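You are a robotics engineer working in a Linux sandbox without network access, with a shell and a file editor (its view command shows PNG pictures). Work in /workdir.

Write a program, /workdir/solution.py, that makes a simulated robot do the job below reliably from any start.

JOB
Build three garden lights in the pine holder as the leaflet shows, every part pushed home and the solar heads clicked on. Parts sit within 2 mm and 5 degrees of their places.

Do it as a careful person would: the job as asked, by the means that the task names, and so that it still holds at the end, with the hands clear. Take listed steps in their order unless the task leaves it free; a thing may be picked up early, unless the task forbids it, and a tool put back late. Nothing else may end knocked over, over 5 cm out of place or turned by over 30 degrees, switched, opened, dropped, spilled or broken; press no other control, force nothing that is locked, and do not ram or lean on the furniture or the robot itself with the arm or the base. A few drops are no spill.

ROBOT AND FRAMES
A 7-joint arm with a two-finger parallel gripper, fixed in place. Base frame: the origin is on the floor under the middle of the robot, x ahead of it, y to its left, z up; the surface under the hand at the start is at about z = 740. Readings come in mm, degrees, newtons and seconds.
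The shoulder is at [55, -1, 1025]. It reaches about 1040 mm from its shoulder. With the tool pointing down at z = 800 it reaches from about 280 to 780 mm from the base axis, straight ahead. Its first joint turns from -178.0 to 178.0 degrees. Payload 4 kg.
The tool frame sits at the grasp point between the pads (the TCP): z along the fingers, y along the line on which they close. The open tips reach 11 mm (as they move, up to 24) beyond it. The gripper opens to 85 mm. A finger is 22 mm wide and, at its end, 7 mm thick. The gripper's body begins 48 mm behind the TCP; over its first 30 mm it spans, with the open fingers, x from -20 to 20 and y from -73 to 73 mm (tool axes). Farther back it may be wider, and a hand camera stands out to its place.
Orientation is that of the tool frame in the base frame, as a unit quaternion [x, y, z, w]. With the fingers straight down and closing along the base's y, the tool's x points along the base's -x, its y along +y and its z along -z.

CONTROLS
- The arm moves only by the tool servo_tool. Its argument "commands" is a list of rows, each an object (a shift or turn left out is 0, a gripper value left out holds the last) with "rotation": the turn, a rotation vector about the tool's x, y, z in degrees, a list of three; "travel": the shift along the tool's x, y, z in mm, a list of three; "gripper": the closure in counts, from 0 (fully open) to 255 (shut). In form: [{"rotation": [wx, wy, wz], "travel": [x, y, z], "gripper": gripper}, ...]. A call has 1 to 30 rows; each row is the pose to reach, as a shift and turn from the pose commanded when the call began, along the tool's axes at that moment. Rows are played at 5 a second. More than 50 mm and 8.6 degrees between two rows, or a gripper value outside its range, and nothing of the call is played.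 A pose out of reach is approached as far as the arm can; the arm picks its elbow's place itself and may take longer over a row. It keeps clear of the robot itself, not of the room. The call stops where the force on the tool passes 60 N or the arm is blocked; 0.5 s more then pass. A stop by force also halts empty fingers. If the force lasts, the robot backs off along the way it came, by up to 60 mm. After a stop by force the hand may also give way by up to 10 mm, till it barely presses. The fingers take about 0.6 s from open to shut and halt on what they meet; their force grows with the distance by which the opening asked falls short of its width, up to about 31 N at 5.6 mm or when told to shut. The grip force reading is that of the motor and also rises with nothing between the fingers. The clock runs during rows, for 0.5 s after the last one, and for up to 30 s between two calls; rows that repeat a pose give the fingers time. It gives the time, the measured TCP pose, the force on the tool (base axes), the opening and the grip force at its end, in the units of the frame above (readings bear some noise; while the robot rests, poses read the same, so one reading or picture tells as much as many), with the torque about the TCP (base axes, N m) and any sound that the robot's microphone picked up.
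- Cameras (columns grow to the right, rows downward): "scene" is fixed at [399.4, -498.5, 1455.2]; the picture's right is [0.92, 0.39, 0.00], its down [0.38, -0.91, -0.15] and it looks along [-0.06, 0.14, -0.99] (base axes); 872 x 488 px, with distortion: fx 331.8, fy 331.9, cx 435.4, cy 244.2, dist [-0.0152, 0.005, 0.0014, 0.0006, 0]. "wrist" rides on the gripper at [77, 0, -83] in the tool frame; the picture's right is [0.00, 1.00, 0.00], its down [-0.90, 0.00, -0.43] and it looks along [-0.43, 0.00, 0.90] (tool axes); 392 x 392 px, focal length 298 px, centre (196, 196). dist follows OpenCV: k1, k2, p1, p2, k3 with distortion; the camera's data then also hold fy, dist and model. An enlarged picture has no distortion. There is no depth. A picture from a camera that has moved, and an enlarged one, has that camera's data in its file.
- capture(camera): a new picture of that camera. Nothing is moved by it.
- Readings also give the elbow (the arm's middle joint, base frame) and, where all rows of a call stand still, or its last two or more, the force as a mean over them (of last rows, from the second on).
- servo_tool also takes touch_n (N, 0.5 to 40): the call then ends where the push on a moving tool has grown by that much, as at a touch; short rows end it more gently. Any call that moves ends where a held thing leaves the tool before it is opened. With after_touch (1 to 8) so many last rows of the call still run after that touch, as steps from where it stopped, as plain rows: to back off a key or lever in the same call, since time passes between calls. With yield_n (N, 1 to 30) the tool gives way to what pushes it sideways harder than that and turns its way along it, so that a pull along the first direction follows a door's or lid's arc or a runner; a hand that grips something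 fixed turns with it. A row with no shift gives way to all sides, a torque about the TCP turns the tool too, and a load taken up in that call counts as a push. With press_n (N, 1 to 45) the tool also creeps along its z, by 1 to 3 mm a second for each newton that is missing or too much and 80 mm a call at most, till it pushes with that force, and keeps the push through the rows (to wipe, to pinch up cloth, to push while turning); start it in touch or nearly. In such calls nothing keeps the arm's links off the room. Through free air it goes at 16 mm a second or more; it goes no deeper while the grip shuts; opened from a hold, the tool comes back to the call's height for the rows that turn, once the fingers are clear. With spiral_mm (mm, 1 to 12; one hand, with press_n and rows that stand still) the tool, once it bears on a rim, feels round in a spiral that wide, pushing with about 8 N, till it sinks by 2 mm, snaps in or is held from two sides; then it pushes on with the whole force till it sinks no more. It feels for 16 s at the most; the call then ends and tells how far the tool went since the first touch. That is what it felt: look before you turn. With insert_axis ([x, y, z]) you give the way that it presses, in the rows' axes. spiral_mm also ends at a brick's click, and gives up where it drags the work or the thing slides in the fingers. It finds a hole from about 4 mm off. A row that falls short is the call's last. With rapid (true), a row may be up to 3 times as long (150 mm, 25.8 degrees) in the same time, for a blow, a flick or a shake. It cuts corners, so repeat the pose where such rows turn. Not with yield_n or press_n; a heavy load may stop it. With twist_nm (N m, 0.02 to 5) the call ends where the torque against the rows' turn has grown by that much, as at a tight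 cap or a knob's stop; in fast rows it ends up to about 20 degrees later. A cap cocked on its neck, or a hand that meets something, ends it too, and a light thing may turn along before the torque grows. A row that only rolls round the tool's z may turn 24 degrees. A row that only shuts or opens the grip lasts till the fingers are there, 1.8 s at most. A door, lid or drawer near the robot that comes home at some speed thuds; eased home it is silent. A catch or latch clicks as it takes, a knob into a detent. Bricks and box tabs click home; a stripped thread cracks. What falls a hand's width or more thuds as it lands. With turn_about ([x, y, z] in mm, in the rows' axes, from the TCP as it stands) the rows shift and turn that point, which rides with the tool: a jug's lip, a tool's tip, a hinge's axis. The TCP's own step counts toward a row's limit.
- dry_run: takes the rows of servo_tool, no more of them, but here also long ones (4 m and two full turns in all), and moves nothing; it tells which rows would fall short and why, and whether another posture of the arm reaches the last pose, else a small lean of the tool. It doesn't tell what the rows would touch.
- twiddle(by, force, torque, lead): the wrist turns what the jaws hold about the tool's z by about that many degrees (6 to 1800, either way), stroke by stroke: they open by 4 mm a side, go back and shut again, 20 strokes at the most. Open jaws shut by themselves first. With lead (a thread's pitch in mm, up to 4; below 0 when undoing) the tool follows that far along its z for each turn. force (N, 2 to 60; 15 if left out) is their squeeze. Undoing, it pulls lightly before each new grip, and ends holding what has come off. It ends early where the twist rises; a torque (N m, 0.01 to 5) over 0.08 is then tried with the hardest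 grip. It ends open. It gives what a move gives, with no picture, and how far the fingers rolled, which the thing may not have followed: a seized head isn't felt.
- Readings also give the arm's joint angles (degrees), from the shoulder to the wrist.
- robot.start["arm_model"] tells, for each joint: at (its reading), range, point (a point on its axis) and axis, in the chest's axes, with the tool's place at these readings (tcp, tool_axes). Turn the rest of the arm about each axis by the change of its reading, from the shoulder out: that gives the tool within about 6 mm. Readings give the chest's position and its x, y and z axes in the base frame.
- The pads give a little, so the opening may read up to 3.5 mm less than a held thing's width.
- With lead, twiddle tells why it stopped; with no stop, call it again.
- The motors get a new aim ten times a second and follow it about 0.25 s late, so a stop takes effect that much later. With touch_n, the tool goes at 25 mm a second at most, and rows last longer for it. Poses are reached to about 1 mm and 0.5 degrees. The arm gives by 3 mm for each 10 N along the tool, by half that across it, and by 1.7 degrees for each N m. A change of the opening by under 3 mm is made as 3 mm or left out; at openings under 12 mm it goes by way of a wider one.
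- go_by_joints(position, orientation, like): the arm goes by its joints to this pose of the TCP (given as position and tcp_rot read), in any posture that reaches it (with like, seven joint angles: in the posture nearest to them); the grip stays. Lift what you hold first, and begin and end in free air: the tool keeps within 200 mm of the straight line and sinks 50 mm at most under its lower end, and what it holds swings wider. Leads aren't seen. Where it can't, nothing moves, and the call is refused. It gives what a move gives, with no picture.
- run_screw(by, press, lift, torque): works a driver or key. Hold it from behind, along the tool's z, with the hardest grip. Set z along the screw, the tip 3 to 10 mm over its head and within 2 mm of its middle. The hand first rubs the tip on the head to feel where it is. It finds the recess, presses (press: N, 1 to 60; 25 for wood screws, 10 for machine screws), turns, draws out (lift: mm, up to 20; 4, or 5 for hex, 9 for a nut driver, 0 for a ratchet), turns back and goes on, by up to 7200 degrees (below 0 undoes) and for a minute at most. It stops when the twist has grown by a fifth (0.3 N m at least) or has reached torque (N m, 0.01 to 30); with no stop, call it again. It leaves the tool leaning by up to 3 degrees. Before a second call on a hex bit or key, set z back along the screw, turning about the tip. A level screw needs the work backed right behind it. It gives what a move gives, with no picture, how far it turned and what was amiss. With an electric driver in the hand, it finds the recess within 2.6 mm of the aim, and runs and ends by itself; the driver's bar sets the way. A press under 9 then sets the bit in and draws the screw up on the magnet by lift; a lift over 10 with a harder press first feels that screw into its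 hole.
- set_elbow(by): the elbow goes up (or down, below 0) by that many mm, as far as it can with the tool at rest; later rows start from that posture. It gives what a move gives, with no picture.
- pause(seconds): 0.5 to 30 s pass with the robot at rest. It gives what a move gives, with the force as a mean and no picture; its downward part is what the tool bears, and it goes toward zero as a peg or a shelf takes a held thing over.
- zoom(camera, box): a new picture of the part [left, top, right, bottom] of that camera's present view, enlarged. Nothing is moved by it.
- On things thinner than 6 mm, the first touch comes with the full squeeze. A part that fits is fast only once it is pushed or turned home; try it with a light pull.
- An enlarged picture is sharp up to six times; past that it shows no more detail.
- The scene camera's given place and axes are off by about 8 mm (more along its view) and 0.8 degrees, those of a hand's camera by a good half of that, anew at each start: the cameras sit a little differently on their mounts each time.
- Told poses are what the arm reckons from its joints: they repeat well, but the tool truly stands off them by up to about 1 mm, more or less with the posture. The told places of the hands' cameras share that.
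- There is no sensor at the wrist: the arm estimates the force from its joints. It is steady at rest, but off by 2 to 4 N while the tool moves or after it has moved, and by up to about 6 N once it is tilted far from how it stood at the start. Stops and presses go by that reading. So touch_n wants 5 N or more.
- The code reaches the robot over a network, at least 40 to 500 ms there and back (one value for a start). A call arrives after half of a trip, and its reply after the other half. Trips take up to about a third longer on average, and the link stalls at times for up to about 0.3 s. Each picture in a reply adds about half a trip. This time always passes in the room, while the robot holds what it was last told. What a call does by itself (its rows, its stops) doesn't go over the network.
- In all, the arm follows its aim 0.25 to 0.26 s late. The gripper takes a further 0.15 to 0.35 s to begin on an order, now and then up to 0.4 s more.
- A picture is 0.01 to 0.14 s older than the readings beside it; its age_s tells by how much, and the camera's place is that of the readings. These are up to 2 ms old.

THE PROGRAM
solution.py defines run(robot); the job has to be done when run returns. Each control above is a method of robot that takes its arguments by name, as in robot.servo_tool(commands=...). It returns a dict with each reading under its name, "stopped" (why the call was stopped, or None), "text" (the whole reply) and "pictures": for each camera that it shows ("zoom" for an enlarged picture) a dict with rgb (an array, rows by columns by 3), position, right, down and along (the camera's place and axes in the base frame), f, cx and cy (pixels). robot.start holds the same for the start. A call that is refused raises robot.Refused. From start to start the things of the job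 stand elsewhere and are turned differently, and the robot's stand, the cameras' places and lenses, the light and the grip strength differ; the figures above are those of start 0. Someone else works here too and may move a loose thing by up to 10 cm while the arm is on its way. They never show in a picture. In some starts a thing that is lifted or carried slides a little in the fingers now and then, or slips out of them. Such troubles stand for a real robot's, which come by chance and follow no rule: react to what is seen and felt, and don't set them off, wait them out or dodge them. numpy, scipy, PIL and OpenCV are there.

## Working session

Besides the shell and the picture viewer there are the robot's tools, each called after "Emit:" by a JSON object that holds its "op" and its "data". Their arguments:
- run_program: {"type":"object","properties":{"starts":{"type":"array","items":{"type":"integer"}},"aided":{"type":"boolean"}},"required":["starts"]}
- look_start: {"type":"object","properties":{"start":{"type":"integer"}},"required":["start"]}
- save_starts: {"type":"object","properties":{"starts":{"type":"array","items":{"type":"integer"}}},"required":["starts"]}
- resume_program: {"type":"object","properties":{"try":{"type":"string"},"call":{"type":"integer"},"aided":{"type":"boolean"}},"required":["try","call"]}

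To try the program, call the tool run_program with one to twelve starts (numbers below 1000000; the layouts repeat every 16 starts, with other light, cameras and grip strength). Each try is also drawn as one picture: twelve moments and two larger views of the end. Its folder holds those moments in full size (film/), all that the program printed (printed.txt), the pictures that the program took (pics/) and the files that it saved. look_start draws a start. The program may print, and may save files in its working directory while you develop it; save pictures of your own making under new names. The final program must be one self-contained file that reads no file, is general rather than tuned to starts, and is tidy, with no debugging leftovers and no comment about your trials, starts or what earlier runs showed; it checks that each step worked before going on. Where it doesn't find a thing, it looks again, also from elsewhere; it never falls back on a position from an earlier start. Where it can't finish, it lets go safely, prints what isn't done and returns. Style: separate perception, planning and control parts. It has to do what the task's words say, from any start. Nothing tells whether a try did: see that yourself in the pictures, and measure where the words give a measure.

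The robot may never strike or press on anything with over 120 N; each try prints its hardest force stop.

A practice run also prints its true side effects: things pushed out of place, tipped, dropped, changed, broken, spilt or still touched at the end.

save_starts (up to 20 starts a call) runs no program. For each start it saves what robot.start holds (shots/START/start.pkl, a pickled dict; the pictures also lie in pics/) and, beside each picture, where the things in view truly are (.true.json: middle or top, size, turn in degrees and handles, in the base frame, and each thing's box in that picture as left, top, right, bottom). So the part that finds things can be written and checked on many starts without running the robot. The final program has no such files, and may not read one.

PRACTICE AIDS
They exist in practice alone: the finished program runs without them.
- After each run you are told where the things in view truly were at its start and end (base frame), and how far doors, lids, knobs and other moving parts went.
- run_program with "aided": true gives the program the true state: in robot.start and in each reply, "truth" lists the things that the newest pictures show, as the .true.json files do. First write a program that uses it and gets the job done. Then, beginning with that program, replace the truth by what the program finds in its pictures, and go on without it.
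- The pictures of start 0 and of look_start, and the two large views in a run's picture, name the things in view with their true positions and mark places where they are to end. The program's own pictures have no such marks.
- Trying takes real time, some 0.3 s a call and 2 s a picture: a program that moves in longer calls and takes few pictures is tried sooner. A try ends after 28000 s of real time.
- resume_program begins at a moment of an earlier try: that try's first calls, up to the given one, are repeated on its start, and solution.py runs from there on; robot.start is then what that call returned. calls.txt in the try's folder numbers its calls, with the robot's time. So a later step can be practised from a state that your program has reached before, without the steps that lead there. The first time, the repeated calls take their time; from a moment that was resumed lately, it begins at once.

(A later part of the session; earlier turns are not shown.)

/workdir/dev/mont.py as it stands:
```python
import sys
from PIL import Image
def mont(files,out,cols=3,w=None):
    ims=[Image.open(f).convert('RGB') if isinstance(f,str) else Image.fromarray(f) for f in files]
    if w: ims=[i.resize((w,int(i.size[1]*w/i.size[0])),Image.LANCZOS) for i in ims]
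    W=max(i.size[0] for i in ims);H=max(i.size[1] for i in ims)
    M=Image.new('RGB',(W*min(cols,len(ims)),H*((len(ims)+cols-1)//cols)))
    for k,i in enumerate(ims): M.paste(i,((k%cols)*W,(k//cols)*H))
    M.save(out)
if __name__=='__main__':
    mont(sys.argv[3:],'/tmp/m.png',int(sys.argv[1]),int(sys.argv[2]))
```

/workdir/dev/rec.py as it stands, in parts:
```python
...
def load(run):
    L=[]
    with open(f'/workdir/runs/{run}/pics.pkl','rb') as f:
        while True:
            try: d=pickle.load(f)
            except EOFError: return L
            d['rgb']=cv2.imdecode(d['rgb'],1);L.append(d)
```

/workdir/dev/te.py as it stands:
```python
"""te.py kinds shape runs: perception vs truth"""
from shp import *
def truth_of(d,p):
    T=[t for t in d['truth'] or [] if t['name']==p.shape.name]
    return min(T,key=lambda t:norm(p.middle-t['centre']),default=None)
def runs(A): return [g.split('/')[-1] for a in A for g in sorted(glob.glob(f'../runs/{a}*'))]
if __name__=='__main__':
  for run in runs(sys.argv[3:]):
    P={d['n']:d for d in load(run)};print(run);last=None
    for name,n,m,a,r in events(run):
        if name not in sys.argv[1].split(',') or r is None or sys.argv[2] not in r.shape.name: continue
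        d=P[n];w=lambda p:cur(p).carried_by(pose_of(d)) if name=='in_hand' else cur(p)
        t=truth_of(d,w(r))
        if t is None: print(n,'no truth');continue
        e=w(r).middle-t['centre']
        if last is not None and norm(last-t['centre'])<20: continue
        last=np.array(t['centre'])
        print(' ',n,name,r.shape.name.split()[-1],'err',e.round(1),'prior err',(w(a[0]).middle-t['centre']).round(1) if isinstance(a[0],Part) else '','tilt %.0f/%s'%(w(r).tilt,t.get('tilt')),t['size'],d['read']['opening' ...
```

```bash
cd /workdir/dev; sed -n 400,790p src/b_perception.py
```

```text
    return holes


def find_holder(views):
    """The three holes of the holder, evenly spaced on a line, or None."""
    places = [hole for view in views for hole in holes_in(view)]
    rows = [(abs(norm(a - b) - 2 * HOLE_PITCH) + norm((a + b) / 2 - middle), (a, middle, b))
            for a, b in combinations(places, 2) for middle in places]
    error, row = min(rows, key=lambda entry: entry[0], default=(np.inf, None))
    return np.array(row) if error < 10 else None


def standing_box(middle, yaw, size):
    return Box(Pose(np.array([*middle[:2], TABLE_Z + size[2] / 2]), rot_z(yaw)), np.array(size) / 2)


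def find_leaflet(views, shoulder):
    """The standing leaflet as boxes for its sheet and its prop, found by its foot line."""
    border = []
    for view in views:
        colours = Colours(view)
        paper = shrunk(grown(colours.other & (colours.light > 0.8), 2), 2)
        paper &= grown(shrunk(paper, 9), 20)
        border.append(view.on_level(pixels_of(paper & grown(colours.table, 2)), TABLE_Z))
    points = np.vstack(border) - shoulder
    if len(points) < 200:
        return []
    lines = []
    for yaw in bearing(np.median(points, axis=0)) + np.arange(-60, 60, 0.5):
        votes, bins = np.histogram(points @ heading(yaw), np.arange(400, 1200, 4.0))
        votes = votes[1:] + votes[:-1]
        lines.append((votes.max(), yaw, bins[votes.argmax() + 1]))
    votes, yaw, distance = max(lines)
    if votes < 200:
        return []
    back, along = heading(yaw), heading(yaw + 90)
    places = np.sort(points[np.abs(points @ back - distance) < 6] @ along)
    first = np.argmax(np.searchsorted(places, places + LEAFLET_WIDTH) - np.arange(len(places)))
    foot = shoulder + distance * back + (places[first] + LEAFLET_WIDTH / 2) * along
    foot[2] = TABLE_Z
    slope = rot_z(yaw) @ rot_y(LEAFLET_LEAN)
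    half = np.array([4, LEAFLET_WIDTH / 2 + 8, LEAFLET_HEIGHT / 2 + 4])
    return [Box(Pose(foot + slope[:, 2] * LEAFLET_HEIGHT / 2, slope), half),
            standing_box(foot + 135 * back, yaw, (130, LEAFLET_WIDTH + 16, 120))]


class TableMap:
    """The table from above, put together from wide views with their hidden pixels."""
    CELL, EXTENT = 4.0, 1100

    def __init__(self, views, hidden):
        steps = np.arange(-self.EXTENT, self.EXTENT, self.CELL)
        self.grid = np.stack(np.meshgrid(steps, steps, [TABLE_Z + 16]), axis=-1)[:, :, 0]
        seen, wood, table = np.zeros((3,) + self.grid.shape[:2])
        for view, mask in zip(views, hidden):
            colours, pixels = Colours(view), view.project(self.grid)
            shown = view.shows(pixels) & ~view.lookup(mask, pixels)
            seen += shown
            wood += shown & view.lookup(colours.wood & colours.within, pixels)
            table += shown & view.lookup(colours.table, pixels)
        self.wood, self.table = wood > 0.5 * seen, table > 0

    def trays(self):
        """The low wooden things, the parts board and the dish block, as boxes."""
        boxes = []
        for cells in blobs(grown(shrunk(grown(self.wood, 1), 3), 2), 250):
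            places = (cells * self.CELL - self.EXTENT).astype(np.float32)
            middle, size, yaw = cv2.minAreaRect(places)
            height = BOARD_HEIGHT if min(size) > 100 else DISH_BLOCK_HEIGHT
            boxes.append(standing_box(middle, yaw, (*np.add(size, self.CELL), height)))
        return boxes

    def inner_places(self):
        """Places on the table that lie well away from its edges."""
        inner = shrunk(ndimage.binary_fill_holes(grown(self.table, 3)), 110 / self.CELL)
        return self.grid[::6, ::6][inner[::6, ::6]] * LEVEL


# ---- Calibrating the hand camera ------------------------------------------------------

def pad_outline(eye):
    """The edges of the open fingertips that stand out against the background (tool frame)."""
    gap, tip = FULL_OPENING / 2, tip_reach(FULL_OPENING)
    edges = (((10, gap + 1, tip - 2.3), (10, gap + 6, tip - 2.3)), ((5, gap, tip), (-5, gap, tip)),
             ((-PAD_HALF_WIDTH, gap, tip - 7), (-PAD_HALF_WIDTH, gap, tip - 27)))
    points, normals = [], []
    for side, (first, last) in product((-1, 1), edges):
        line = np.linspace(first, last, 8) * (1, side, 1)
        normal = unit(np.cross(line[-1] - line[0], line[0] - eye))
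        outwards = np.sign(normal @ (line[0] - (0, side * (gap + 4), tip - 15)))
        points += list(line)
        normals += [outwards * normal] * len(line)
    return Outline(np.array(points), np.array(normals), np.zeros(len(points)))


def calibrate(pictures, holes):
    """The camera's mount and the holes, from pictures of the holder with the fingers open.

    The holes, seen from many sides, give the camera's turn; the fingertips, which are the
    same in every picture, give its place.
    """
    sightings = []
    for picture in pictures:
        view = View(picture)
        for place in holes_in(view):
            gaps = norm(holes - place, axis=1)
            if gaps.min() < 25:
                sightings.append((picture, gaps.argmin(), view.project(place)))
    if len(sightings) < 10:
        return None

    def row(values):
        return values[6:9] + np.outer([-1, 0, 1], HOLE_PITCH * heading(values[9]))

    def misses(values, pad_pixels=None):
        gaps = [(View(picture, values[:6]).project(row(values)[index]) - pixel) / 0.4
                for picture, index, pixel in sightings]
        gaps += [values[:3] / 5, values[3:6] / 0.5, [(values[8] - HOLDER_TOP) / 1.0]]
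        if pad_pixels is not None:
            shifts = View(steady, values[:6]).project(pads.points) - pad_pixels
            gaps.append(np.sum(shifts * across, axis=1) * sureness / 0.6)
        return np.concatenate(gaps)

    values = np.array([0.0] * 6 + [*holes.mean(axis=0), bearing(holes[2] - holes[0])])
    values = least_squares(misses, values, loss="soft_l1").x
    steady = dict(pictures[0], position=CAMERA.p, **dict(zip(CAMERA_AXES, CAMERA.R.T)),
                  rgb=np.median([picture["rgb"] for picture in pictures], axis=0))
    for window in (3.0, 1.5, 0.8):
        view = View(steady, values[:6])
        pads = pad_outline(view.pose.p)
        offsets, sureness = Matcher(view, np.zeros(3)).offsets(pads, window)
        across = pads.in_picture(view)[1]
        found = view.project(pads.points + offsets[:, None] * pads.normals)
        values = least_squares(misses, values, loss="soft_l1", args=(found,)).x
    return values[:6], row(values)


# ---- The bench as it is known, and looking at it --------------------------------------

LAID_OUT, TOPPLED, PROPPED = range(3)       # ever wider guesses at how loose parts rest


class Light:
    """A hole of the holder with the parts that have been fitted there."""

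    def __init__(self, hole, parts=()):
        self.hole, self.parts = hole, list(parts)

    @property
    def needs(self):
        return STEPS[len(self.parts)] if len(self.parts) < len(STEPS) else None

    def seat(self):
        """The next part as it will sit when it is home."""
        x, y, _ = self.parts[-1].waist if self.parts else self.hole
        return Part(self.needs, np.array([x, y, self.hole[2] + self.needs.seat]), UP)


class Bench:
    """The holder with its lights, the furniture and the loose parts."""

    def __init__(self, holes):
        self.lights = [Light(hole) for hole in holes]
        self.yaw = bearing(holes[2] - holes[0])
        self.holder = standing_box(holes[1], self.yaw, HOLDER_SIZE)
        self.brackets = standing_box(holes[1], self.yaw, BRACKETS_SIZE)
        self.leaflet, self.trays, self.loose = [], [], []
        self.missed = []        # parts as they were thought to lie when a grasp came to nothing
        self.unclear = []       # places at which something may lie that was not made out
        self.places = np.zeros((0, 3))
        self.table_blueness = 0.0

    @property
    def furniture(self):
        return [self.holder, self.brackets] + self.leaflet

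    @property
    def fitted(self):
        return [part for light in self.lights for part in light.parts]

    @property
    def parts(self):
        return self.loose + self.fitted

    def ahead(self, shape):
        """The bench as it will be when the turn of a shape has come."""
        bench = copy(self)
        bench.lights = [Light(light.hole, light.parts) for light in self.lights]
        for light in bench.lights:
            while len(light.parts) < STEPS.index(shape):
                light.parts.append(light.seat())
        return bench

    def distance_to_lights(self, place):
        return min(norm((place - light.hole)[:2]) for light in self.lights)

    def hidden_in(self, view):
        """The pixels that show the fingers, the furniture or the lights."""
        lumps = [box.corners() for box in self.furniture] + view.picture["fingers"]
        lumps += [lump for part in self.fitted for lump in part_lumps(part)]
        return view.cover(lumps, 3)

    def map_out(self, views, shoulder):
        self.leaflet = find_leaflet(views, shoulder) or self.leaflet
        table = TableMap(views, [self.hidden_in(view) for view in views])
        self.trays, self.places = table.trays(), table.inner_places()
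        self.table_blueness = np.median([Colours(view).table_blueness for view in views])

    def note(self, part):
        """Enter a loose part in place of whatever was thought to be there."""
        self.forget(part)
        self.loose.append(part)

    def forget(self, part):
        self.loose = [other for other in self.loose if not other.is_at(part)]

    def unexplained(self, view):
        """The pixels of a wide view that may show parts which are not known yet."""
        colours = Colours(view)
        trays = view.cover([tray.corners() for tray in self.trays])
        known = view.cover([lump for part in self.loose for lump in part_lumps(part)], 4)
        known |= grown(self.hidden_in(view), 2)
        known |= grown(trays, 5) & ~shrunk(trays, 5) & (colours.light > 0.45)
        return (colours.other | colours.glassy) & shrunk(colours.within, 3) & ~known

    def lacking(self, parts):
        """The shapes of which there are too few among some parts for all the lights."""
        shapes = [part.shape for part in parts]
        return [shape for shape in STEPS if shapes.count(shape) < len(self.lights)]

    def ways_to_rest(self, place, shapes, manner):
        """Shape, tilt and level of parts that rest near a place in some manner."""
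        def tilts(shape):
            return {LAID_OUT: {0} & set(shape.rests), TOPPLED: shape.rests,
                    PROPPED: range(10, 91 if shape.reversible else 171, 10)}[manner]

        trays = [tray for tray in self.trays if tray.margin(place) > -60]
        levels = [tray.top for tray in trays]
        if all(tray.margin(place) < 35 for tray in trays):
            levels.append(TABLE_Z)
        ways = [(shape, tilt, level) for shape, level in product(shapes, levels)
                for tilt in tilts(shape)]
        if TABLE_Z + BOARD_HEIGHT in levels:
            ways += [(shape, 90, TABLE_Z + CRADLE_HEIGHT - SPIKE.radius) for shape in shapes
                     if shape is SPIKE or shape is STEM and manner == TOPPLED]
        return ways

    def has_room_for(self, part, level):
        """Whether a part can be resting on that level where it is."""
        on_tray = any(tray.margin(part.middle) > 0 for tray in self.trays)
        return ((part.is_propped or (level > TABLE_Z) == on_tray)
                and not any(map(part.is_at, self.loose)))

    def doubt(self, part):
        """What counts against a match: an odd tilt, and grasps that missed just such a one."""
        misses = sum(other.shape is part.shape and norm(other.middle - part.middle) < 6
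                     and abs(other.tilt - part.tilt) < 10 for other in self.missed)
        return 0.1 * part.is_propped + 0.08 * (part.tilt > 135) + 0.06 * min(misses, 2)


def identify(bench, view, place, shapes, manner):
    """The best match for a loose part of one of the shapes at about a place in a close view."""
    matcher = Matcher(view, place, bench.hidden_in(view))
    best = Match(None, 0.0)
    for shape, tilt, level in bench.ways_to_rest(place, shapes, manner):
        yaws = np.arange(0, 360, 5 if shape.length > 90 else 10) if tilt % 180 else [0]
        guesses = [resting(shape, tilt, yaw, level) for yaw in yaws]
        height = (guesses[0].middle[2] + guesses[0].waist[2]) / 2
        shift = view.on_level(view.project(place), height) * LEVEL
        for match in matcher.fits([guess.moved(shift) for guess in guesses], (33, 33, 0),
                                  ASLANT if manner == PROPPED else AT_REST,
                                  6 if manner == TOPPLED else 2):
            if match.quality > 0.3 and bench.has_room_for(match.part, level):
                quality = (match.quality - bench.doubt(match.part)
                           + matcher.colour_bonus(match.part, bench.table_blueness))
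                best = replace(match, quality=quality) if quality > best.quality else best
    return best


class Eyes:
    """The hand camera. It looks from wherever the arm stands."""
    SURE, LIKELY = 0.58, 0.48

    def __init__(self, robot, arm):
        self.robot, self.arm = robot, arm
        self.lens = robot.start["pictures"]["wrist"]
        self.mount = np.zeros(6)

    def _view(self, picture, in_tool=False):
        """The view of a picture, placed by the tool's reading or in the tool's own frame."""
        tool = Pose(self.arm.pose.p, View(picture).pose.R @ CAMERA.R.T)
        return View(self._mounted(picture, ORIGIN if in_tool else tool), self.mount)

    def _mounted(self, picture, tool):
        return dict(picture, position=tool.apply(CAMERA.p),
                    fingers=finger_lumps(tool, self.arm.opening),
                    **dict(zip(CAMERA_AXES, (tool.R @ CAMERA.R).T)))

    def wide(self):
        self.arm.settle()
        return self._view(self.robot.capture(camera="wrist")["pictures"]["wrist"])

    def close_up(self, place, reach, in_tool=False):
        """An enlarged view that reaches so far round a place."""
        self.arm.settle()
        view = View(self._mounted(self.lens, ORIGIN if in_tool else self.arm.pose), self.mount)
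        side = int(np.clip(2 * reach * view.scale(place), view.size[0] / 6, view.size.min()))
        left, top = np.clip(view.project(place) - side / 2, 0, view.size - side).astype(int)
        box = [int(left), int(top), int(left + side), int(top + side)]
        return self._view(self.robot.zoom(camera="wrist", box=box)["pictures"]["zoom"], in_tool)

    def scan(self, bench, view, manner):
        """Enter the new parts in the present wide view. Gives the doubtful close views and places."""
        left, doubtful = bench.unexplained(view), []
        scale = float(view.scale(view.on_level(view.centre, TABLE_Z + 30)))
        window = disc(min(32 * scale, 60)).astype(np.float32)
        for _ in range(16):
            area = cv2.filter2D(left.astype(np.float32), -1, window,
                                borderType=cv2.BORDER_CONSTANT) / scale ** 2
            _, most, _, pixel = cv2.minMaxLoc(cv2.GaussianBlur(area, (0, 0), 6 * scale))
            if most < 200:
                break
            place = view.on_level(np.array(pixel), TABLE_Z + 30)
            close = self.close_up(place, 85)
            match = identify(bench, close, place, bench.lacking(bench.fitted), manner)
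            if match.quality > self.SURE:
                bench.note(match.part)
                left &= ~view.cover(part_lumps(match.part), 4)
            else:
                doubtful.append((close, place))
                bench.unclear.append(place)
                left &= cv2.circle(np.ones(left.shape, np.uint8), pixel, int(30 * scale), 0, -1) > 0
        return doubtful

    def puzzle_out(self, bench, doubtful):
        """Enter the missing parts that doubtful views show, however they lie; the surest first."""
        matches = []
        for manner, needed in ((TOPPLED, self.SURE), (PROPPED, self.LIKELY)):
            matches += [identify(bench, view, place, bench.lacking(bench.parts), manner)
                        for view, place in doubtful
                        if all(norm((place - part.middle)[:2]) > 25 for part in bench.loose)]
            for match in sorted(matches, key=lambda match: -match.quality):
                if (match.quality > needed and match.part.shape in bench.lacking(bench.parts)
                        and all(norm(match.part.middle - part.middle) > 35 for part in bench.loose)):
                    bench.note(match.part)

    def locate(self, part):
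        """A loose part again, if it is still close to its place; else None."""
        view = self.close_up(part.middle, max(part.shape.length / 2, part.shape.radius) + 25)
        matcher = Matcher(view, part.middle, view.cover(view.picture["fingers"], 3))
        turns = (-6, -3, 0, 3, 6) if 5 < part.tilt < 175 else (0,)
        match = matcher.fits([part.turned(turn * UP) for turn in turns], (4, 4, 0),
                             ASLANT if part.is_propped else AT_REST)[0]
        return match.part if match.quality > 0.4 else None

    def find_near(self, bench, part):
        """A part of the same shape near the place of one that has been lost, or None."""
        view, best = self.close_up(part.middle, 85), Match(None, 0.0)
        for manner in (TOPPLED, PROPPED):
            if best.quality < self.SURE:
                best = max(best, identify(bench, view, part.middle, [part.shape], manner),
                           key=lambda match: match.quality)
        return best.part if best.quality > self.LIKELY else None

    def in_hand(self, held):
        """The held part as it now sits in the fingers or None, and the view (tool frame)."""
        view = self.close_up(held.at(0.6 * held.shape.length), 55, in_tool=True)
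        matcher = Matcher(view, held.waist, view.cover(view.picture["fingers"], 3))
        match = matcher.follow_slide(replace(held, shape=replace(held.shape, lifted=True)))
        return replace(match.part, shape=held.shape) if match.quality > 0.35 else None, view

    def on_light(self, light):
        """The part that a light needs next, if it is on it, home or not; else None."""
        seat = light.seat()
        shape = seat.shape
        view = self.close_up(seat.waist + 5 * UP, 55)
        matcher = Matcher(view, seat.waist, view.cover(view.picture["fingers"], 3),
                          above=seat.foot[2] + shape.buried)
        sway = 0.5 + 0.008 * (seat.waist[2] - light.hole[2])
        guesses = [seat.moved(lift * UP) for lift in np.arange(0, shape.overlap + 2, 2.0)]
        match = matcher.fits(guesses, (5.5, 5.5, 0), (sway, sway, 3, 0.3, 0.3, 0.3))[0]
        return match.part if match.quality > 0.45 else None
```

```bash
cd /workdir/dev; cat sc.py | head -30; cat dbg.py; head -30 ../runs/028_start100/log.txt | cut -c1-260
```

```text
from te import *
import json,re,os
from ps import benches
K=next(benches())[2];np.set_printoptions(precision=2,suppress=True,linewidth=200)
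C={}
for f in glob.glob('../runs/*/pics/*scene*.json')+glob.glob('../shots/*/pics/*scene.json'):
    if 'true' in f: continue
    n=int(re.search(r'(?:start|shots/)(\d+)',f).group(1))
    if n not in C: C[n]=json.load(open(f))
if __name__=='__main__':
  print(len(C),C[100])
  for L in range(16):
    A=np.array([C[n]['position'] for n in C if n%16==L]);d=A-K.shoulder;r=norm(d[:,:2],axis=1);b=np.degrees(np.arctan2(d[:,1],d[:,0]))
    print(L,len(A),'r %d..%d  bearing %d..%d  z %d..%d'%(r.min(),r.max(),b.min(),b.max(),A[:,2].min(),A[:,2].max()))
"""dev instrumentation: logs what perception and planning return"""
import core,numpy as np,time,pickle,traceback
from core import *
from rec import Rec
np.set_printoptions(precision=1,suppress=True,linewidth=200)
MAXREC=12
def fmt(x):
    if isinstance(x,Part): return f'<{x.shape.name.split()[-1]} m{x.middle} t{x.tilt:.1f} y{bearing(x.axis):.0f}>'
    if isinstance(x,Hold): return f'<hold c{x.cost:.0f} {fmt(x.pose)} {fmt(x.part)}>'
    if isinstance(x,Pose): return f'<{x.p} yaw{wrap(yaw_of(x)):.0f} lean{degrees(atan2(x.R[2,0],-x.R[2,2])):.0f}>'
    if isinstance(x,Match): return f'q{x.quality:.2f}{fmt(x.part)}'
    if isinstance(x,Light): return f'<light{x.hole} {len(x.parts)}>'
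    if isinstance(x,(View,Bench)): return ''
    if isinstance(x,(tuple,list)): return ' '.join(fmt(y) for y in x)
    return str(x)
def instrument(R):
    ev=open('events.pkl','wb');best=[]
    def wrapm(cls,name,pre=False):
        f=getattr(cls,name,None)
        if f is None: return
        def g(self,*a,**k):
            if name=='recover':
                R.rec=R.__dict__.get('rec',0)+1
                if R.rec>MAXREC: raise RuntimeError('too many setbacks')
            if pre: R.say('>>',name,fmt(a))
            if cls is Eyes: R.tag=name;best.clear()
            t=time.process_time()
            try: r=f(self,*a,**k)
            except Setback as e: R.say('!!',name,e);raise
            if not pre or r is not None:
                ex=''
                if cls is Eyes:
                    b=sorted(best,key=lambda m:-m.quality)
                    ex=' '.join(f'{m.part.shape.name.split()[-1]}{m.part.tilt:.0f}:{m.quality:.2f}' for m in b[:3])
                    pickle.dump((name,R.n,self.mount,a,r[0] if isinstance(r,tuple) else r),ev);ev.flush()
                R.say('  =',name,fmt(a),'->',fmt(r),ex,f'{time.process_time()-t:.1f}s')
            if name in('survey','look_round'): R.say('   loose',fmt(self.bench.loose))
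            if name=='find_bench': R.mount=self.eyes.mount;R.say('   mount',self.eyes.mount.round(2).tolist(),fmt(self.bench.lights))
            return r
        setattr(cls,name,g)
    f0=Matcher.fits
    def fit(s,*a,**k): r=f0(s,*a,**k);best.append(r[0]);return r
    Matcher.fits=fit
    fi=core.identify
    def ident(bench,view,place,shapes,toppled):
        best.clear();t=time.process_time();r=fi(bench,view,place,shapes,toppled)
        b=sorted(best,key=lambda m:-m.quality)
        R.say('  = identify',toppled,place,'->',fmt(r),' '.join(f'{m.part.shape.name.split()[-1]}{m.part.tilt:.0f}:{m.quality:.2f}' for m in b[:3]),f'{time.process_time()-t:.1f}s')
        pickle.dump(('identify',view.picture['n'],R.mount,(place,toppled),r.part if r.quality>.48 else None),ev);ev.flush()
        return r
    core.identify=ident
    for n in 'locate in_hand on_light find_near'.split(): wrapm(Eyes,n)
    for n in 'find_bench survey look_round fetch insert lay_over push_home finish recover choose_seating let_go inspect withdraw push_clear'.split(): wrapm(Builder,n,True)
    wrapm(Planner,'next_grasp');wrapm(Planner,'next_stroke')
def go(robot,fn=None):
    R=Rec(robot);instrument(R)
    try: (fn or core.run)(R)
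    except Exception: traceback.print_exc(file=R.f);print(traceback.format_exc()[-400:])
    R.say('END real',round(time.time()-R.t0),'sim',R.last['time_s'])
>> find_bench 
#2 go_by_ t 3.3 [72.1, 403.5, 1106.1] F [1.6, 0.6, 1.2] o 85.1 g 0.0 q [89, 9, 1, 85, 0, 81, 66] the arm was blocked (arm near the robot's body); the command {'stops so far': 1}
#3 go_by_joints {'position': [27.9, 539.03, 1170.0], 'like': [93.43, 9.69, 0.0, 80.57, 0.0, 59.74, 0.0], 'orientation': [0.66, 0.7, 0.18, -0.19]} REFUSED it found no way there; nothing moved
#4 go_by_joints {'position': [27.9, 539.03, 1170.0], 'like': [83.83, 9.69, -12.0, 80.57, -0.0, 59.74, 0.0], 'orientation': [0.66, 0.7, 0.18, -0.19]} REFUSED it found no way there; nothing moved
#5 go_by_ t 4.7 [71.7, 408.5, 1107.5] F [0.2, -0.5, 0.6] o 85.1 g 0.1 q [89, 9, 1, 85, 0, 80, 63] the arm was blocked (arm near the robot's body); the command {'stops so far': 2}
!! find_bench the arm was stopped on its way
>> recover 
#6 pause secon=0.5 t 5.8 [71.7, 408.5, 1107.5] F [0.2, -0.5, 0.6] o 85.1 g 0.1 q [89, 9, 1, 85, 0, 80, 63]  {'stops so far': 2}
>> find_bench 
#8 go_by_ t 8.2 [72.3, 420.0, 1116.8] F [1.9, 0.7, 1.6] o 85.1 g 0.1 q [90, 10, 2, 83, 0, 80, 54] the arm was blocked (arm near the robot's body); the command {'stops so far': 3}
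#9 go_by_joints {'position': [27.11, 538.98, 1170.0], 'like': [93.51, 9.69, 0.0, 80.57, 0.0, 59.74, 0.0], 'orientation': [0.66, 0.7, 0.18, -0.19]} REFUSED it found no way there; nothing moved
#10 go_by_joints {'position': [27.11, 538.98, 1170.0], 'like': [83.91, 9.69, -12.0, 80.57, -0.0, 59.74, 0.0], 'orientation': [0.66, 0.7, 0.18, -0.19]} REFUSED it found no way there; nothing moved
#11 go_by_ t 9.4 [71.4, 422.5, 1116.3] F [0.9, -0.6, 0.8] o 85.1 g 0.1 q [90, 10, 2, 83, 0, 80, 53] the arm was blocked (arm near the robot's body); the command {'stops so far': 4}
!! find_bench the arm was stopped on its way
>> recover 
#12 pause secon=0.5 t 10.4 [71.4, 422.5, 1116.5] F [0.9, -0.6, 0.8] o 85.1 g 0.1 q [90, 10, 2, 83, 0, 80, 53]  {'stops so far': 4}
>> find_bench 
#14 go_by_ t 12.9 [72.1, 435.7, 1128.8] F [1.6, 0.4, 1.0] o 85.1 g 0.0 q [90, 10, 2, 81, 0, 80, 41] the arm was blocked (forearm on the robot's body); the comma {'the forearm leant on something, up to 55 N': '', 'hardest press of base, trunk or arm so far': '5
#15 go_by_joints {'position': [26.72, 538.96, 1170.0], 'like': [93.55, 9.69, 0.0, 80.57, 0.0, 59.74, 0.0], 'orientation': [0.66, 0.7, 0.18, -0.19]} REFUSED it found no way there; nothing moved
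#16 go_by_ t 14.0 [71.2, 437.8, 1129.0] F [1.5, 0.8, 1.2] o 85.1 g 0.0 q [90, 10, 2, 81, 0, 80, 40] the arm was blocked (forearm on the robot's body); the comma {'the forearm leant on something, up to 34 N': '', 'hardest press of base, trunk or arm so far': '5
!! find_bench the arm was stopped on its way
>> recover 
#17 pause secon=0.5 t 15.1 [71.2, 437.8, 1129.1] F [1.5, 0.7, 1.2] o 85.1 g 0.1 q [90, 10, 2, 81, 0, 80, 40]  {'the forearm leant on something, up to 17 N': '', 'hardest press of base, trunk or arm so far': '54 N', 'stops so far': 6}
>> find_bench 
#19 go_by_ t 17.1 [73.0, 441.7, 1135.5] F [1.2, 1.3, 0.2] o 85.1 g 0.0 q [90, 10, 2, 80, 0, 80, 36] the arm was blocked (forearm on the robot's body); the comma {'the forearm leant on something, up to 70 N': '', 'hardest press of base, trunk or arm so far': '6
#20 go_by_joints {'position': [25.5, 538.88, 1170.0], 'like': [93.68, 9.69, 0.0, 80.57, 0.0, 59.74, -0.0], 'orientation': [0.66, 0.7, 0.18, -0.19]} REFUSED it found no way there; nothing moved
#21 go_by_ t 18.0 [72.8, 441.3, 1134.2] F [0.6, 1.2, -0.4] o 85.1 g 0.0 q [90, 10, 2, 80, 0, 80, 36] the arm was blocked (forearm on the robot's body); the comma {'the forearm leant on something, up to 52 N': '', 'hardest press of base, trunk or arm so far': '
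!! find_bench the arm was stopped on its way
>> recover 
#22 pause secon=0.5 t 19.1 [72.8, 441.3, 1134.2] F [0.5, 1.1, -0.4] o 85.1 g 0.0 q [90, 10, 2, 80, 0, 80, 36]  {'the forearm leant on something, up to 33 N': '', 'hardest press of base, trunk or arm so far': '69 N', 'stops so far': 8}
```

```bash
cd /workdir/dev; cat > st.py <<'E'
import pickle,glob,numpy as np
for g in sorted(glob.glob('../shots/*/start.pkl'),key=lambda g:int(g.split('/')[2])):
    s=pickle.load(open(g,'rb'))
    print(g.split('/')[2],s['joint angles'],s['position'],np.round(s['pictures']['scene']['position']),s['chest position'])
E
python3 st.py; python3 sc6.py | cut -c1-1500
```

```text
0 [-82.2, 7.1, 0.2, 91.1, 0.0, 81.7, -97.5] [109.5, -360.0, 1087.6] [ 399. -498. 1455.] [0.1, 0.1, 1024.8]
1 [57.0, 16.3, -2.0, 85.1, 0.6, 78.8, 121.1] [281.4, 363.1, 1057.8] [ 397. -640. 1302.] [-0.1, 0.2, 1024.8]
2 [-88.5, 17.8, 1.0, 87.9, -0.4, 74.3, -90.3] [67.9, -431.8, 1030.9] [ 221. -648. 1455.] [0.2, -0.0, 1024.8]
3 [124.7, -50.2, 77.3, 95.6, 48.9, 96.1, 132.8] [459.0, -24.9, 1027.5] [ 222. -501. 1295.] [0.0, 0.1, 1024.8]
4 [74.8, 19.4, 0.0, 83.3, 0.0, 77.3, 105.3] [176.2, 431.5, 1043.2] [ 399.  647. 1296.] [-0.2, -0.0, 1024.9]
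5 [1.9, 15.2, -30.8, 83.9, 7.8, 83.0, 147.3] [426.2, 171.8, 1084.9] [  52. -494. 1457.] [-0.1, -0.0, 1024.9]
6 [40.6, 12.3, -6.0, 92.3, 1.3, 75.4, 133.3] [335.3, 280.0, 1047.7] [ 398.  498. 1456.] [-0.1, 0.1, 1024.7]
7 [18.2, 15.1, 42.7, 91.8, -10.5, 77.2, -154.1] [449.0, -98.6, 1049.6] [  53. -499. 1456.] [0.1, -0.1, 1024.7]
8 [-100.0, 9.6, 0.2, 88.5, 0.0, 81.8, -79.8] [-6.4, -376.2, 1085.7] [ 396. -648. 1456.] [-0.1, 0.1, 1024.8]
9 [22.3, 21.8, 40.1, 88.8, -14.4, 74.6, -160.4] [498.2, -40.3, 1019.4] [ 400. -646. 1296.] [-0.1, 0.0, 1024.9]
10 [-21.9, 34.4, -54.0, 79.4, 27.7, 79.9, 148.0] [533.5, 75.0, 1013.1] [ 227. -498. 1298.] [-0.0, 0.1, 1024.7]
11 [-0.4, 12.5, 25.8, 81.9, -5.4, 86.8, -154.0] [438.8, -138.2, 1107.4] [  56. -498. 1458.] [-0.2, 0.1, 1024.8]
12 [49.0, 14.8, -0.3, 83.2, 0.1, 82.1, 130.7] [332.4, 317.9, 1079.0] [  57. -497. 1458.] [0.1, -0.1, 1024.6]
13 [-73.5, 18.6, 1.7, 84.9, -0.5, 76.6, -104.8] [177.6, -424.1, 1040.7] [ 399. -647. 1456.] [-0.1, -0.0, 1024.8]
14 [-10.4, 26.5, 37.1, 73.9, -15.6, 84.5, -134.1] [468.6, -262.0, 1058.8] [ 396.  492. 1299.] [0.0, 0.2, 1024.7]
15 [-45.6, 24.6, -70.4, 80.2, 23.1, 91.0, 157.4] [459.8, -2.0, 1108.3] [ 405. -498. 1457.] [0.2, 0.0, 1024.9]
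refused [(16, -22, 99, 12), (28, -19, 95, 5), (17, -7, 98, 10), (48, -5, 90, 5), (26, -2, 96, 10), (28, -1, 95, 10), (53, -1, 88, 5), (52, -1, 88, 5), (28, 0, 95, 10), (34, 3, 93, 10), (33, 3, 94, 10), (34, 3, 94, 10), (37, 5, 93, 10), (36, 5, 93, 10), (55, 7, 87, 12), (14, 8, 99, 15), (13, 8, 99, 15), (28, 8, 95, 7), (43, 9, 91, 10), (14, 10, 99, 16), (15, 11, 99, 17), (46, 11, 90, 10), (14, 11, 99, 17), (47, 11, 90, 10), (48, 12, 89, 10), (48, 12, 90, 10), (13, 13, 99, 19), (48, 14, 90, 7), (19, 17, 95, 18), (64, 18, 84, 10), (54, 19, 88, 13), (13, 20, 99, 23), (13, 20, 99, 22), (13, 21, 99, 23), (14, 21, 99, 23), (53, 22, 88, 16), (14, 22, 99, 23), (52, 22, 88, 16), (15, 23, 98, 24), (53, 23, 88, 16), (25, 24, -42, -17), (10, 24, 100, 24), (9, 24, 100, 24), (25, 25, -41, -17), (26, 26, -41, -17), (14, 27, 99, 25), (43, 28, -36, -15), (10, 31, 100, 27), (9, 31, 100, 27), (10, 32, 100, 27), (13, 32, 99, 27), (13, 33, 99, 27), (52, 33, 88, 22), (51, 37, 88, 23), (14, 40, 99, 29), (15, 40, 99, 29), (-15, 41, 107, 30), (-14, 41, 107, 30), (-14, 42, 107, 30), (15, 44, 99, 31), (64, 45, -24, -15), (118, 52, 55, 14), (121, 56, 52, 14), (57, 92, 86, 38), (48, 99, 90, 41)]
accepted [(-63,324,120,73,1,35,'se','t86'),(-62,330,120,74,1,34,'go','t86'),(-62,318,120,72,1,33,'go','t86'),(-62,330,120,74,1,34,'pa','t86'),(-59,206,119,56,5,16,'go','t86'),(-59,354,120,78,1,35,'se','t86'),(-57,365,120,80,1,34,'se','t86'),(-57,334,118,75,0,37,'se','t86'),(-56,339,118,76,0,37,'se','t86'),(-55,179,119,52,62,76,'se','t54'),(-54,302,118,70,-1,37,'go','t86'),(-54,302,118,70,0,36,'se','t86'),(-54,302,118,70,-1,36,'pa','t86'),(-51,275,118,66,-1,30,'go','t86')]
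accepted [(45,-10,58,8,-44,79,'se','t17'),(38,-10,78,14,-28,71,'se','t54'),(45,-10,58,8,-44,79,'pa','t17'),(34,2,93,10,-1,80,'go','rt1'),(34,2,93,10,-1,80,'pa','rt1'),(40,3,77,11,-24,79,'pa','t17'),(40,3,77,11,-24,79,'se','t17'),(62,4,61,7,-33,80,'pa','t86'),(36,4,93,10,0,80,'go','rt1'),(62,4,61,7,-33,80,'se','t86'),(36,4,76,12,-28,80,'se','t86'),(36,4,93,10,0,80,'pa','rt1'),(39,6,79,11,-21,80,'pa','t49'),(39,6,93,10,1,80,'go','t20')]
100 [(51, 15), (51, 15), (50, 14), (50, 14), (50, 13), (50, 13), (50, 12), (50, 12), (51, 12), (51, 12), (51, 12), (50, 12)]
```

```bash
cd /workdir/runs; ls 026_start86 026_start86/film 030_start100 030_start100/pics; grep -n ' q \[1[12][0-9]' 026_start86/log.txt | sed -n '1p;10p;20p;40p;60p' | cut -c1-200; grep -c ' q \[1[012][0-9]' 0[12]*/log.txt | grep -v ':0'
```

```text
026_start86:
calls.txt
events.pkl
film
film.png
log.txt
pics
pics.pkl
printed.txt
solution.py

026_start86/film:
00_0s.png
01_58s.png
02_110s.png
03_178s.png
04_280s.png
05_434s.png
06_616s.png
07_803s.png
08_990s.png
09_1219s.png
10_1502s.png
11_1847s.png

030_start100:
calls.txt
events.pkl
film
film.png
log.txt
pics
pics.pkl
printed.txt
solution.py

030_start100/pics:
000_scene.json
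000_scene.png
000_wrist.json
000_wrist.png
018_wrist.json
018_wrist.png
024_wrist.json
024_wrist.png
030_wrist.json
030_wrist.png
013_start1/log.txt:12
014_start1/log.txt:29
018_start49/log.txt:25
018_start54/log.txt:1
019_start65/log.txt:27
021_start65/log.txt:27
025_start86/log.txt:18
026_start86/log.txt:17
028_start97/log.txt:24
```

```bash
cd /workdir/runs; grep ' q \[1[012][0-9]' 026_start86/log.txt | cut -c1-140 | sed -n '1,17p'; grep ' q \[1[012][0-9]' 028_start97/log.txt | cut -c1-140 | sed -n '1,24p' | awk 'NR%3==1'; rm -f /tmp/m.png; python3 -c "
from PIL import Image
ims=[Image.open('030_start100/pics/%s_wrist.png'%n).convert('RGB') for n in ('018','024','030')]+[Image.open('028_start100/film/'+sorted(__import__('os').listdir('028_start100/film'))[5]).convert('RGB')]
W=sum(i.width for i in ims[:3]);m=Image.new('RGB',(W,392+ims[3].height))
for k,i in enumerate(ims[:3]): m.paste(i,(392*k,0))
m.paste(ims[3],(0,392));m.save('/tmp/m.png');print(m.size)"
```

```text
#277 go_by_ t 607.4 [-42.5, 675.0, 849.4] F [1.4, 0.7, -0.2] o 85.3 g 0.1 q [104, 67, -3, 31, 17, 86, 74]  
#278 servo_ comma=3 t 609.1 [-41.5, 674.6, 848.6] F [0.9, -0.3, 1.1] o 40.0 g 0.1 q [104, 67, -3, 31, 17, 86, 74]  
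#279 pause secon=0.5 t 610.2 [-41.5, 674.6, 848.6] F [0.9, -0.3, 1.1] o 40.0 g 0.1 q [104, 67, -3, 31, 17, 86, 74]  
#281 servo_ comma=4 t 611.8 [-41.1, 674.1, 814.1] F [2.4, -0.2, 0.4] o 40.0 g 0.0 q [104, 68, -3, 35, 18, 81, 72]  
#282 pause secon=0.5 t 612.9 [-41.2, 674.1, 814.1] F [2.4, -0.3, 0.4] o 40.0 g 0.1 q [104, 68, -3, 35, 18, 81, 72]  
#283 servo_ comma=2 t 613.8 [-41.9, 674.4, 811.3] F [2.6, -0.5, -1.1] o 40.0 g 0.1 q [104, 68, -3, 35, 18, 81, 73]  
#284 pause secon=0.5 t 614.9 [-41.8, 674.4, 811.7] F [2.7, -0.4, -1.2] o 40.0 g 0.0 q [104, 68, -3, 35, 18, 81, 73]  
#285 servo_ comma=2 t 615.8 [-41.9, 674.6, 810.5] F [2.0, -1.4, -2.6] o 40.0 g 0.0 q [104, 68, -3, 35, 18, 81, 72]  
#286 pause secon=0.5 t 616.9 [-42.2, 674.5, 809.6] F [2.2, -0.7, -2.0] o 40.0 g 0.0 q [104, 68, -3, 35, 18, 81, 72]  
#287 servo_ comma=9 touch=7.0 t 619.3 [-41.3, 674.2, 770.0] F [1.8, -1.8, 0.3] o 40.0 g 0.0 q [105, 71, 0, 37, 16, 77, 72]  
#288 pause secon=0.5 t 620.3 [-41.4, 674.3, 770.3] F [1.7, -1.9, 0.3] o 40.0 g 0.0 q [105, 71, 0, 37, 16, 77, 72]  
#289 servo_ comma=2 t 621.3 [-42.5, 674.9, 769.1] F [1.6, -2.0, -0.6] o 40.0 g 0.2 q [105, 71, 0, 36, 16, 77, 72]  
#290 pause secon=0.5 t 622.4 [-42.5, 674.9, 769.3] F [1.6, -2.0, -0.6] o 40.0 g 0.1 q [105, 71, 0, 36, 16, 77, 72]  
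#292 servo_ comma=3 t 624.1 [-42.5, 675.0, 769.3] F [1.6, -1.9, -0.6] o 22.7 g 34.7 q [105, 71, 0, 36, 16, 77, 72]  
#293 servo_ comma=7 t 626.1 [-42.2, 674.1, 848.9] F [1.3, -1.1, 0.5] o 22.7 g 35.3 q [105, 67, -1, 31, 16, 86, 74]  
#294 pause secon=0.5 t 627.1 [-42.0, 674.3, 849.3] F [1.4, -1.0, 0.7] o 22.7 g 35.2 q [105, 67, -1, 31, 16, 86, 74]  
#296 go_by_ t 630.4 [-31.4, 642.4, 1023.0] F [-0.4, -1.3, -2.3] o 22.7 g 34.5 q [105, 59, -1, 16, 16, 108, 81]  
#64 go_by_ t 132.9 [38.3, 574.1, 870.0] F [-0.5, -0.5, -1.8] o 39.7 g 0.0 q [107, 40, 0, 92, 42, 46, 80]  
#68 pause secon=0.5 t 138.3 [38.5, 574.2, 836.4] F [-0.9, -2.1, -2.1] o 39.7 g 0.1 q [107, 43, 1, 94, 44, 41, 77]  
#71 servo_ comma=2 t 142.4 [38.6, 573.8, 832.0] F [-1.8, -1.1, -2.2] o 39.7 g 0.1 q [107, 43, 1, 94, 44, 41, 76]  
#74 pause secon=0.5 t 148.2 [38.0, 573.4, 792.4] F [-0.3, -1.5, -1.0] o 39.7 g 0.0 q [108, 47, 3, 95, 47, 36, 72]  
#78 servo_ comma=3 t 153.9 [38.9, 574.2, 791.2] F [-0.6, -1.5, -1.0] o 22.7 g 34.3 q [109, 48, 4, 95, 48, 36, 71]  
#114 servo_ comma=4 t 226.8 [82.0, 519.3, 835.6] F [-1.1, -1.9, 0.1] o 39.0 g 0.0 q [100, 37, 0, 104, 41, 35, 84]  
#117 pause secon=0.5 t 231.0 [82.0, 519.4, 833.9] F [-1.1, -1.6, 0.3] o 39.0 g 0.0 q [100, 37, 0, 104, 41, 34, 83]  
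#120 servo_ comma=10 touch=7.0 t 236.8 [82.0, 518.9, 791.3] F [-0.3, -1.8, -0.8] o 39.0 g 0.1 q [102, 42, 3, 106, 44, 29, 78]  
(1176, 792)
```

View /tmp/m.png

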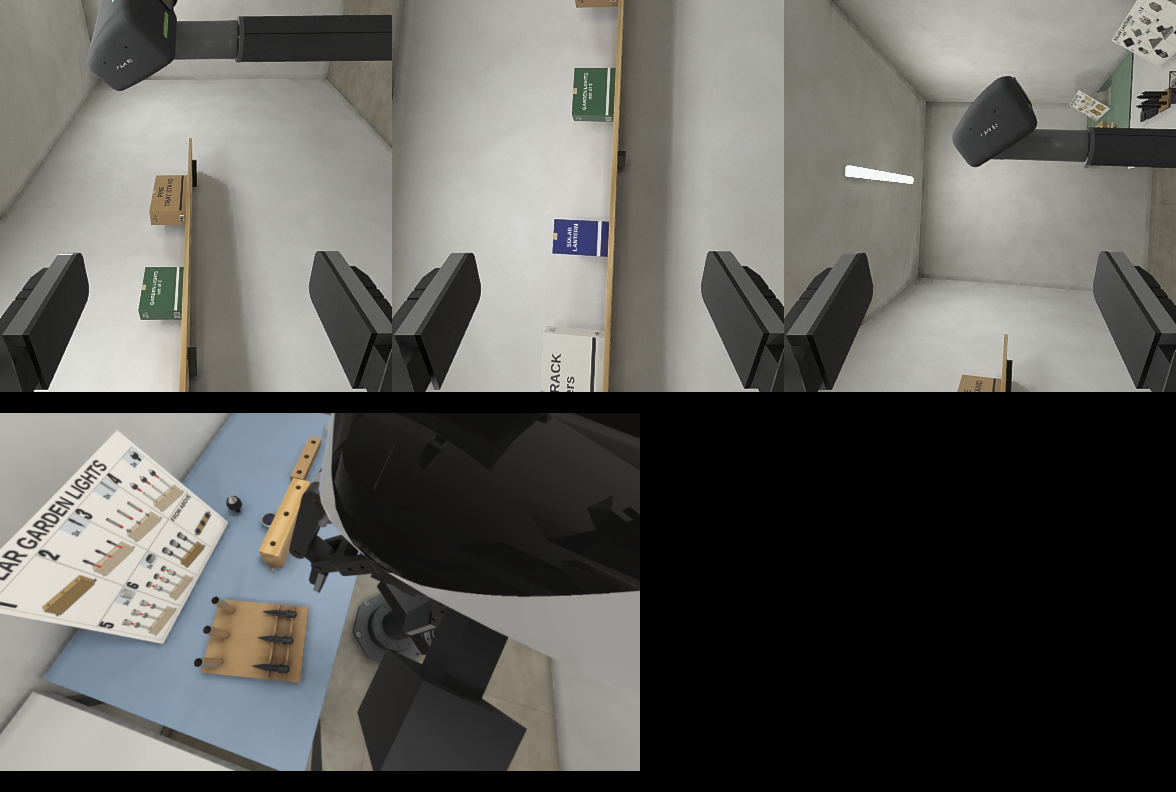

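```bash
cd /workdir/runs; grep -B2 ' q \[1[012][0-9]' 025_start86/log.txt | cut -c1-190 | sed -n '1,12p'; grep -B3 -A2 ' q \[1[012][0-9]' 018_start54/log.txt | cut -c1-190; cat ../dev/sc5.py | head -40
```

```text
#155 go_by_ t 243.8 [475.4, 307.3, 1116.3] F [0.7, -1.5, -0.4] o 51.6 g 34.8 q [29, 16, -2, 78, -9, 69, 72]  
#156 go_by_ t 246.6 [308.3, 543.0, 1114.0] F [0.5, -2.5, -1.5] o 51.3 g 35.1 q [74, 36, 0, 47, 18, 91, 83]  
#157 go_by_ t 249.4 [-42.9, 624.6, 1132.4] F [2.0, -0.9, -0.1] o 51.6 g 34.6 q [119, 56, 5, 16, 41, 112, 94]  
#158 go_by_ t 251.0 [-66.9, 669.3, 937.0] F [1.4, -1.6, -2.0] o 51.3 g 34.8 q [118, 66, -1, 30, 42, 94, 76]  
#159 go_by_ t 252.2 [-66.3, 669.9, 852.5] F [2.3, -1.9, -1.0] o 51.3 g 35.7 q [118, 70, -1, 37, 42, 86, 69]  
#160 pause secon=0.5 t 253.2 [-66.3, 670.0, 852.2] F [2.9, -1.8, -0.1] o 51.6 g 35.2 q [118, 70, -1, 36, 42, 86, 70]  
  = in_hand <lens m[-11.9  -0.1  21.5] t138.3 y0> -> <lens m[-11.8  -0.1  21.5] t138.3 y0>   1.8s
#162 servo_ comma=5 t 256.6 [-66.5, 669.9, 787.9] F [1.6, -0.6, -0.3] o 51.3 g 34.5 q [118, 75, 0, 37, 42, 82, 66]  
#163 servo_ comma=12 touch=7.0 t 259.6 [-66.6, 670.3, 773.3] F [0.6, -2.1, 0.9] o 51.6 g 34.9 q [118, 76, 0, 37, 42, 81, 65]  
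>> let_go 
#164 servo_ comma=3 t 261.0 [-66.7, 670.1, 772.9] F [-0.6, -2.5, -2.4] o 68.9 g 0.0 q [118, 76, 0, 37, 42, 81, 65]  
#165 servo_ comma=8 t 263.2 [-67.0, 670.2, 852.9] F [1.9, -0.9, 0.4] o 68.9 g 0.0 q [118, 70, 0, 36, 42, 87, 70]  
#169 go_by_joints {'position': [59.41, 554.87, 973.54], 'like': [99.02, 18.71, 0.0, 115.64, 69.19, 17.36, -87.01], 'orientation': [0.74, 0.56, 0.29, -0.22]} REFUSED it found no way there; no
#170 servo_ comma=8 t 263.2 [59.3, 554.5, 973.7] F [2.5, 4.2, -3.4] o 22.7 g 34.0 q [66, 25, -44, 114, -96, -35, 84]  
#171 go_by_joints {'position': [291.68, 614.38, 1005.99], 'like': [89.76, 41.22, 0.0, 74.02, 55.2, 64.27, -13.41], 'orientation': [0.57, 0.7, 0.33, 0.26]} REFUSED it found no way there; noth
#172 servo_ comma=23 t 269.1 [291.3, 615.0, 1006.0] F [2.5, 4.7, -3.4] o 22.7 g 33.3 q [119, 52, 62, 76, 1, 48, 21]  
#173 go_by_ t 273.5 [340.0, 516.5, 973.1] F [0.4, 1.4, 2.2] o 22.7 g 33.6 q [80, 64, 0, 32, 41, 111, 60]  
#174 go_by_ t 274.6 [338.7, 516.6, 914.2] F [0.2, 4.4, 1.9] o 22.7 g 33.6 q [80, 66, 0, 38, 40, 105, 55]  
from sc import *
from mont import mont
from PIL import Image
F={}
for f in sorted(glob.glob('../runs/*/pics/*scene.json')+glob.glob('../shots/*/pics/*scene.json')):
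    n=int(re.search(r'(?:start|shots/)(\d+)',f).group(1));F.setdefault(n,f)
def view(n): return View(dict(json.load(open(F[n])),rgb=np.array(Image.open(F[n][:-4]+'png').convert('RGB'))))
if __name__=='__main__':
  ims=[];H=np.array([-30,90,1450.])
  for n in sorted(F):
    v=view(n);px=v.project(H)
    if v.shows(px,-10):
        print(n,v.pose.p.round(),px.round());im=cv2.resize(v.rgb,None,fx=.58,fy=.58,interpolation=cv2.INTER_AREA);cv2.putText(im,str(n),(4,270),0,.8,(255,255,0),2);ims.append(im)
  mont(ims[:9],'/tmp/m.png',3)
```

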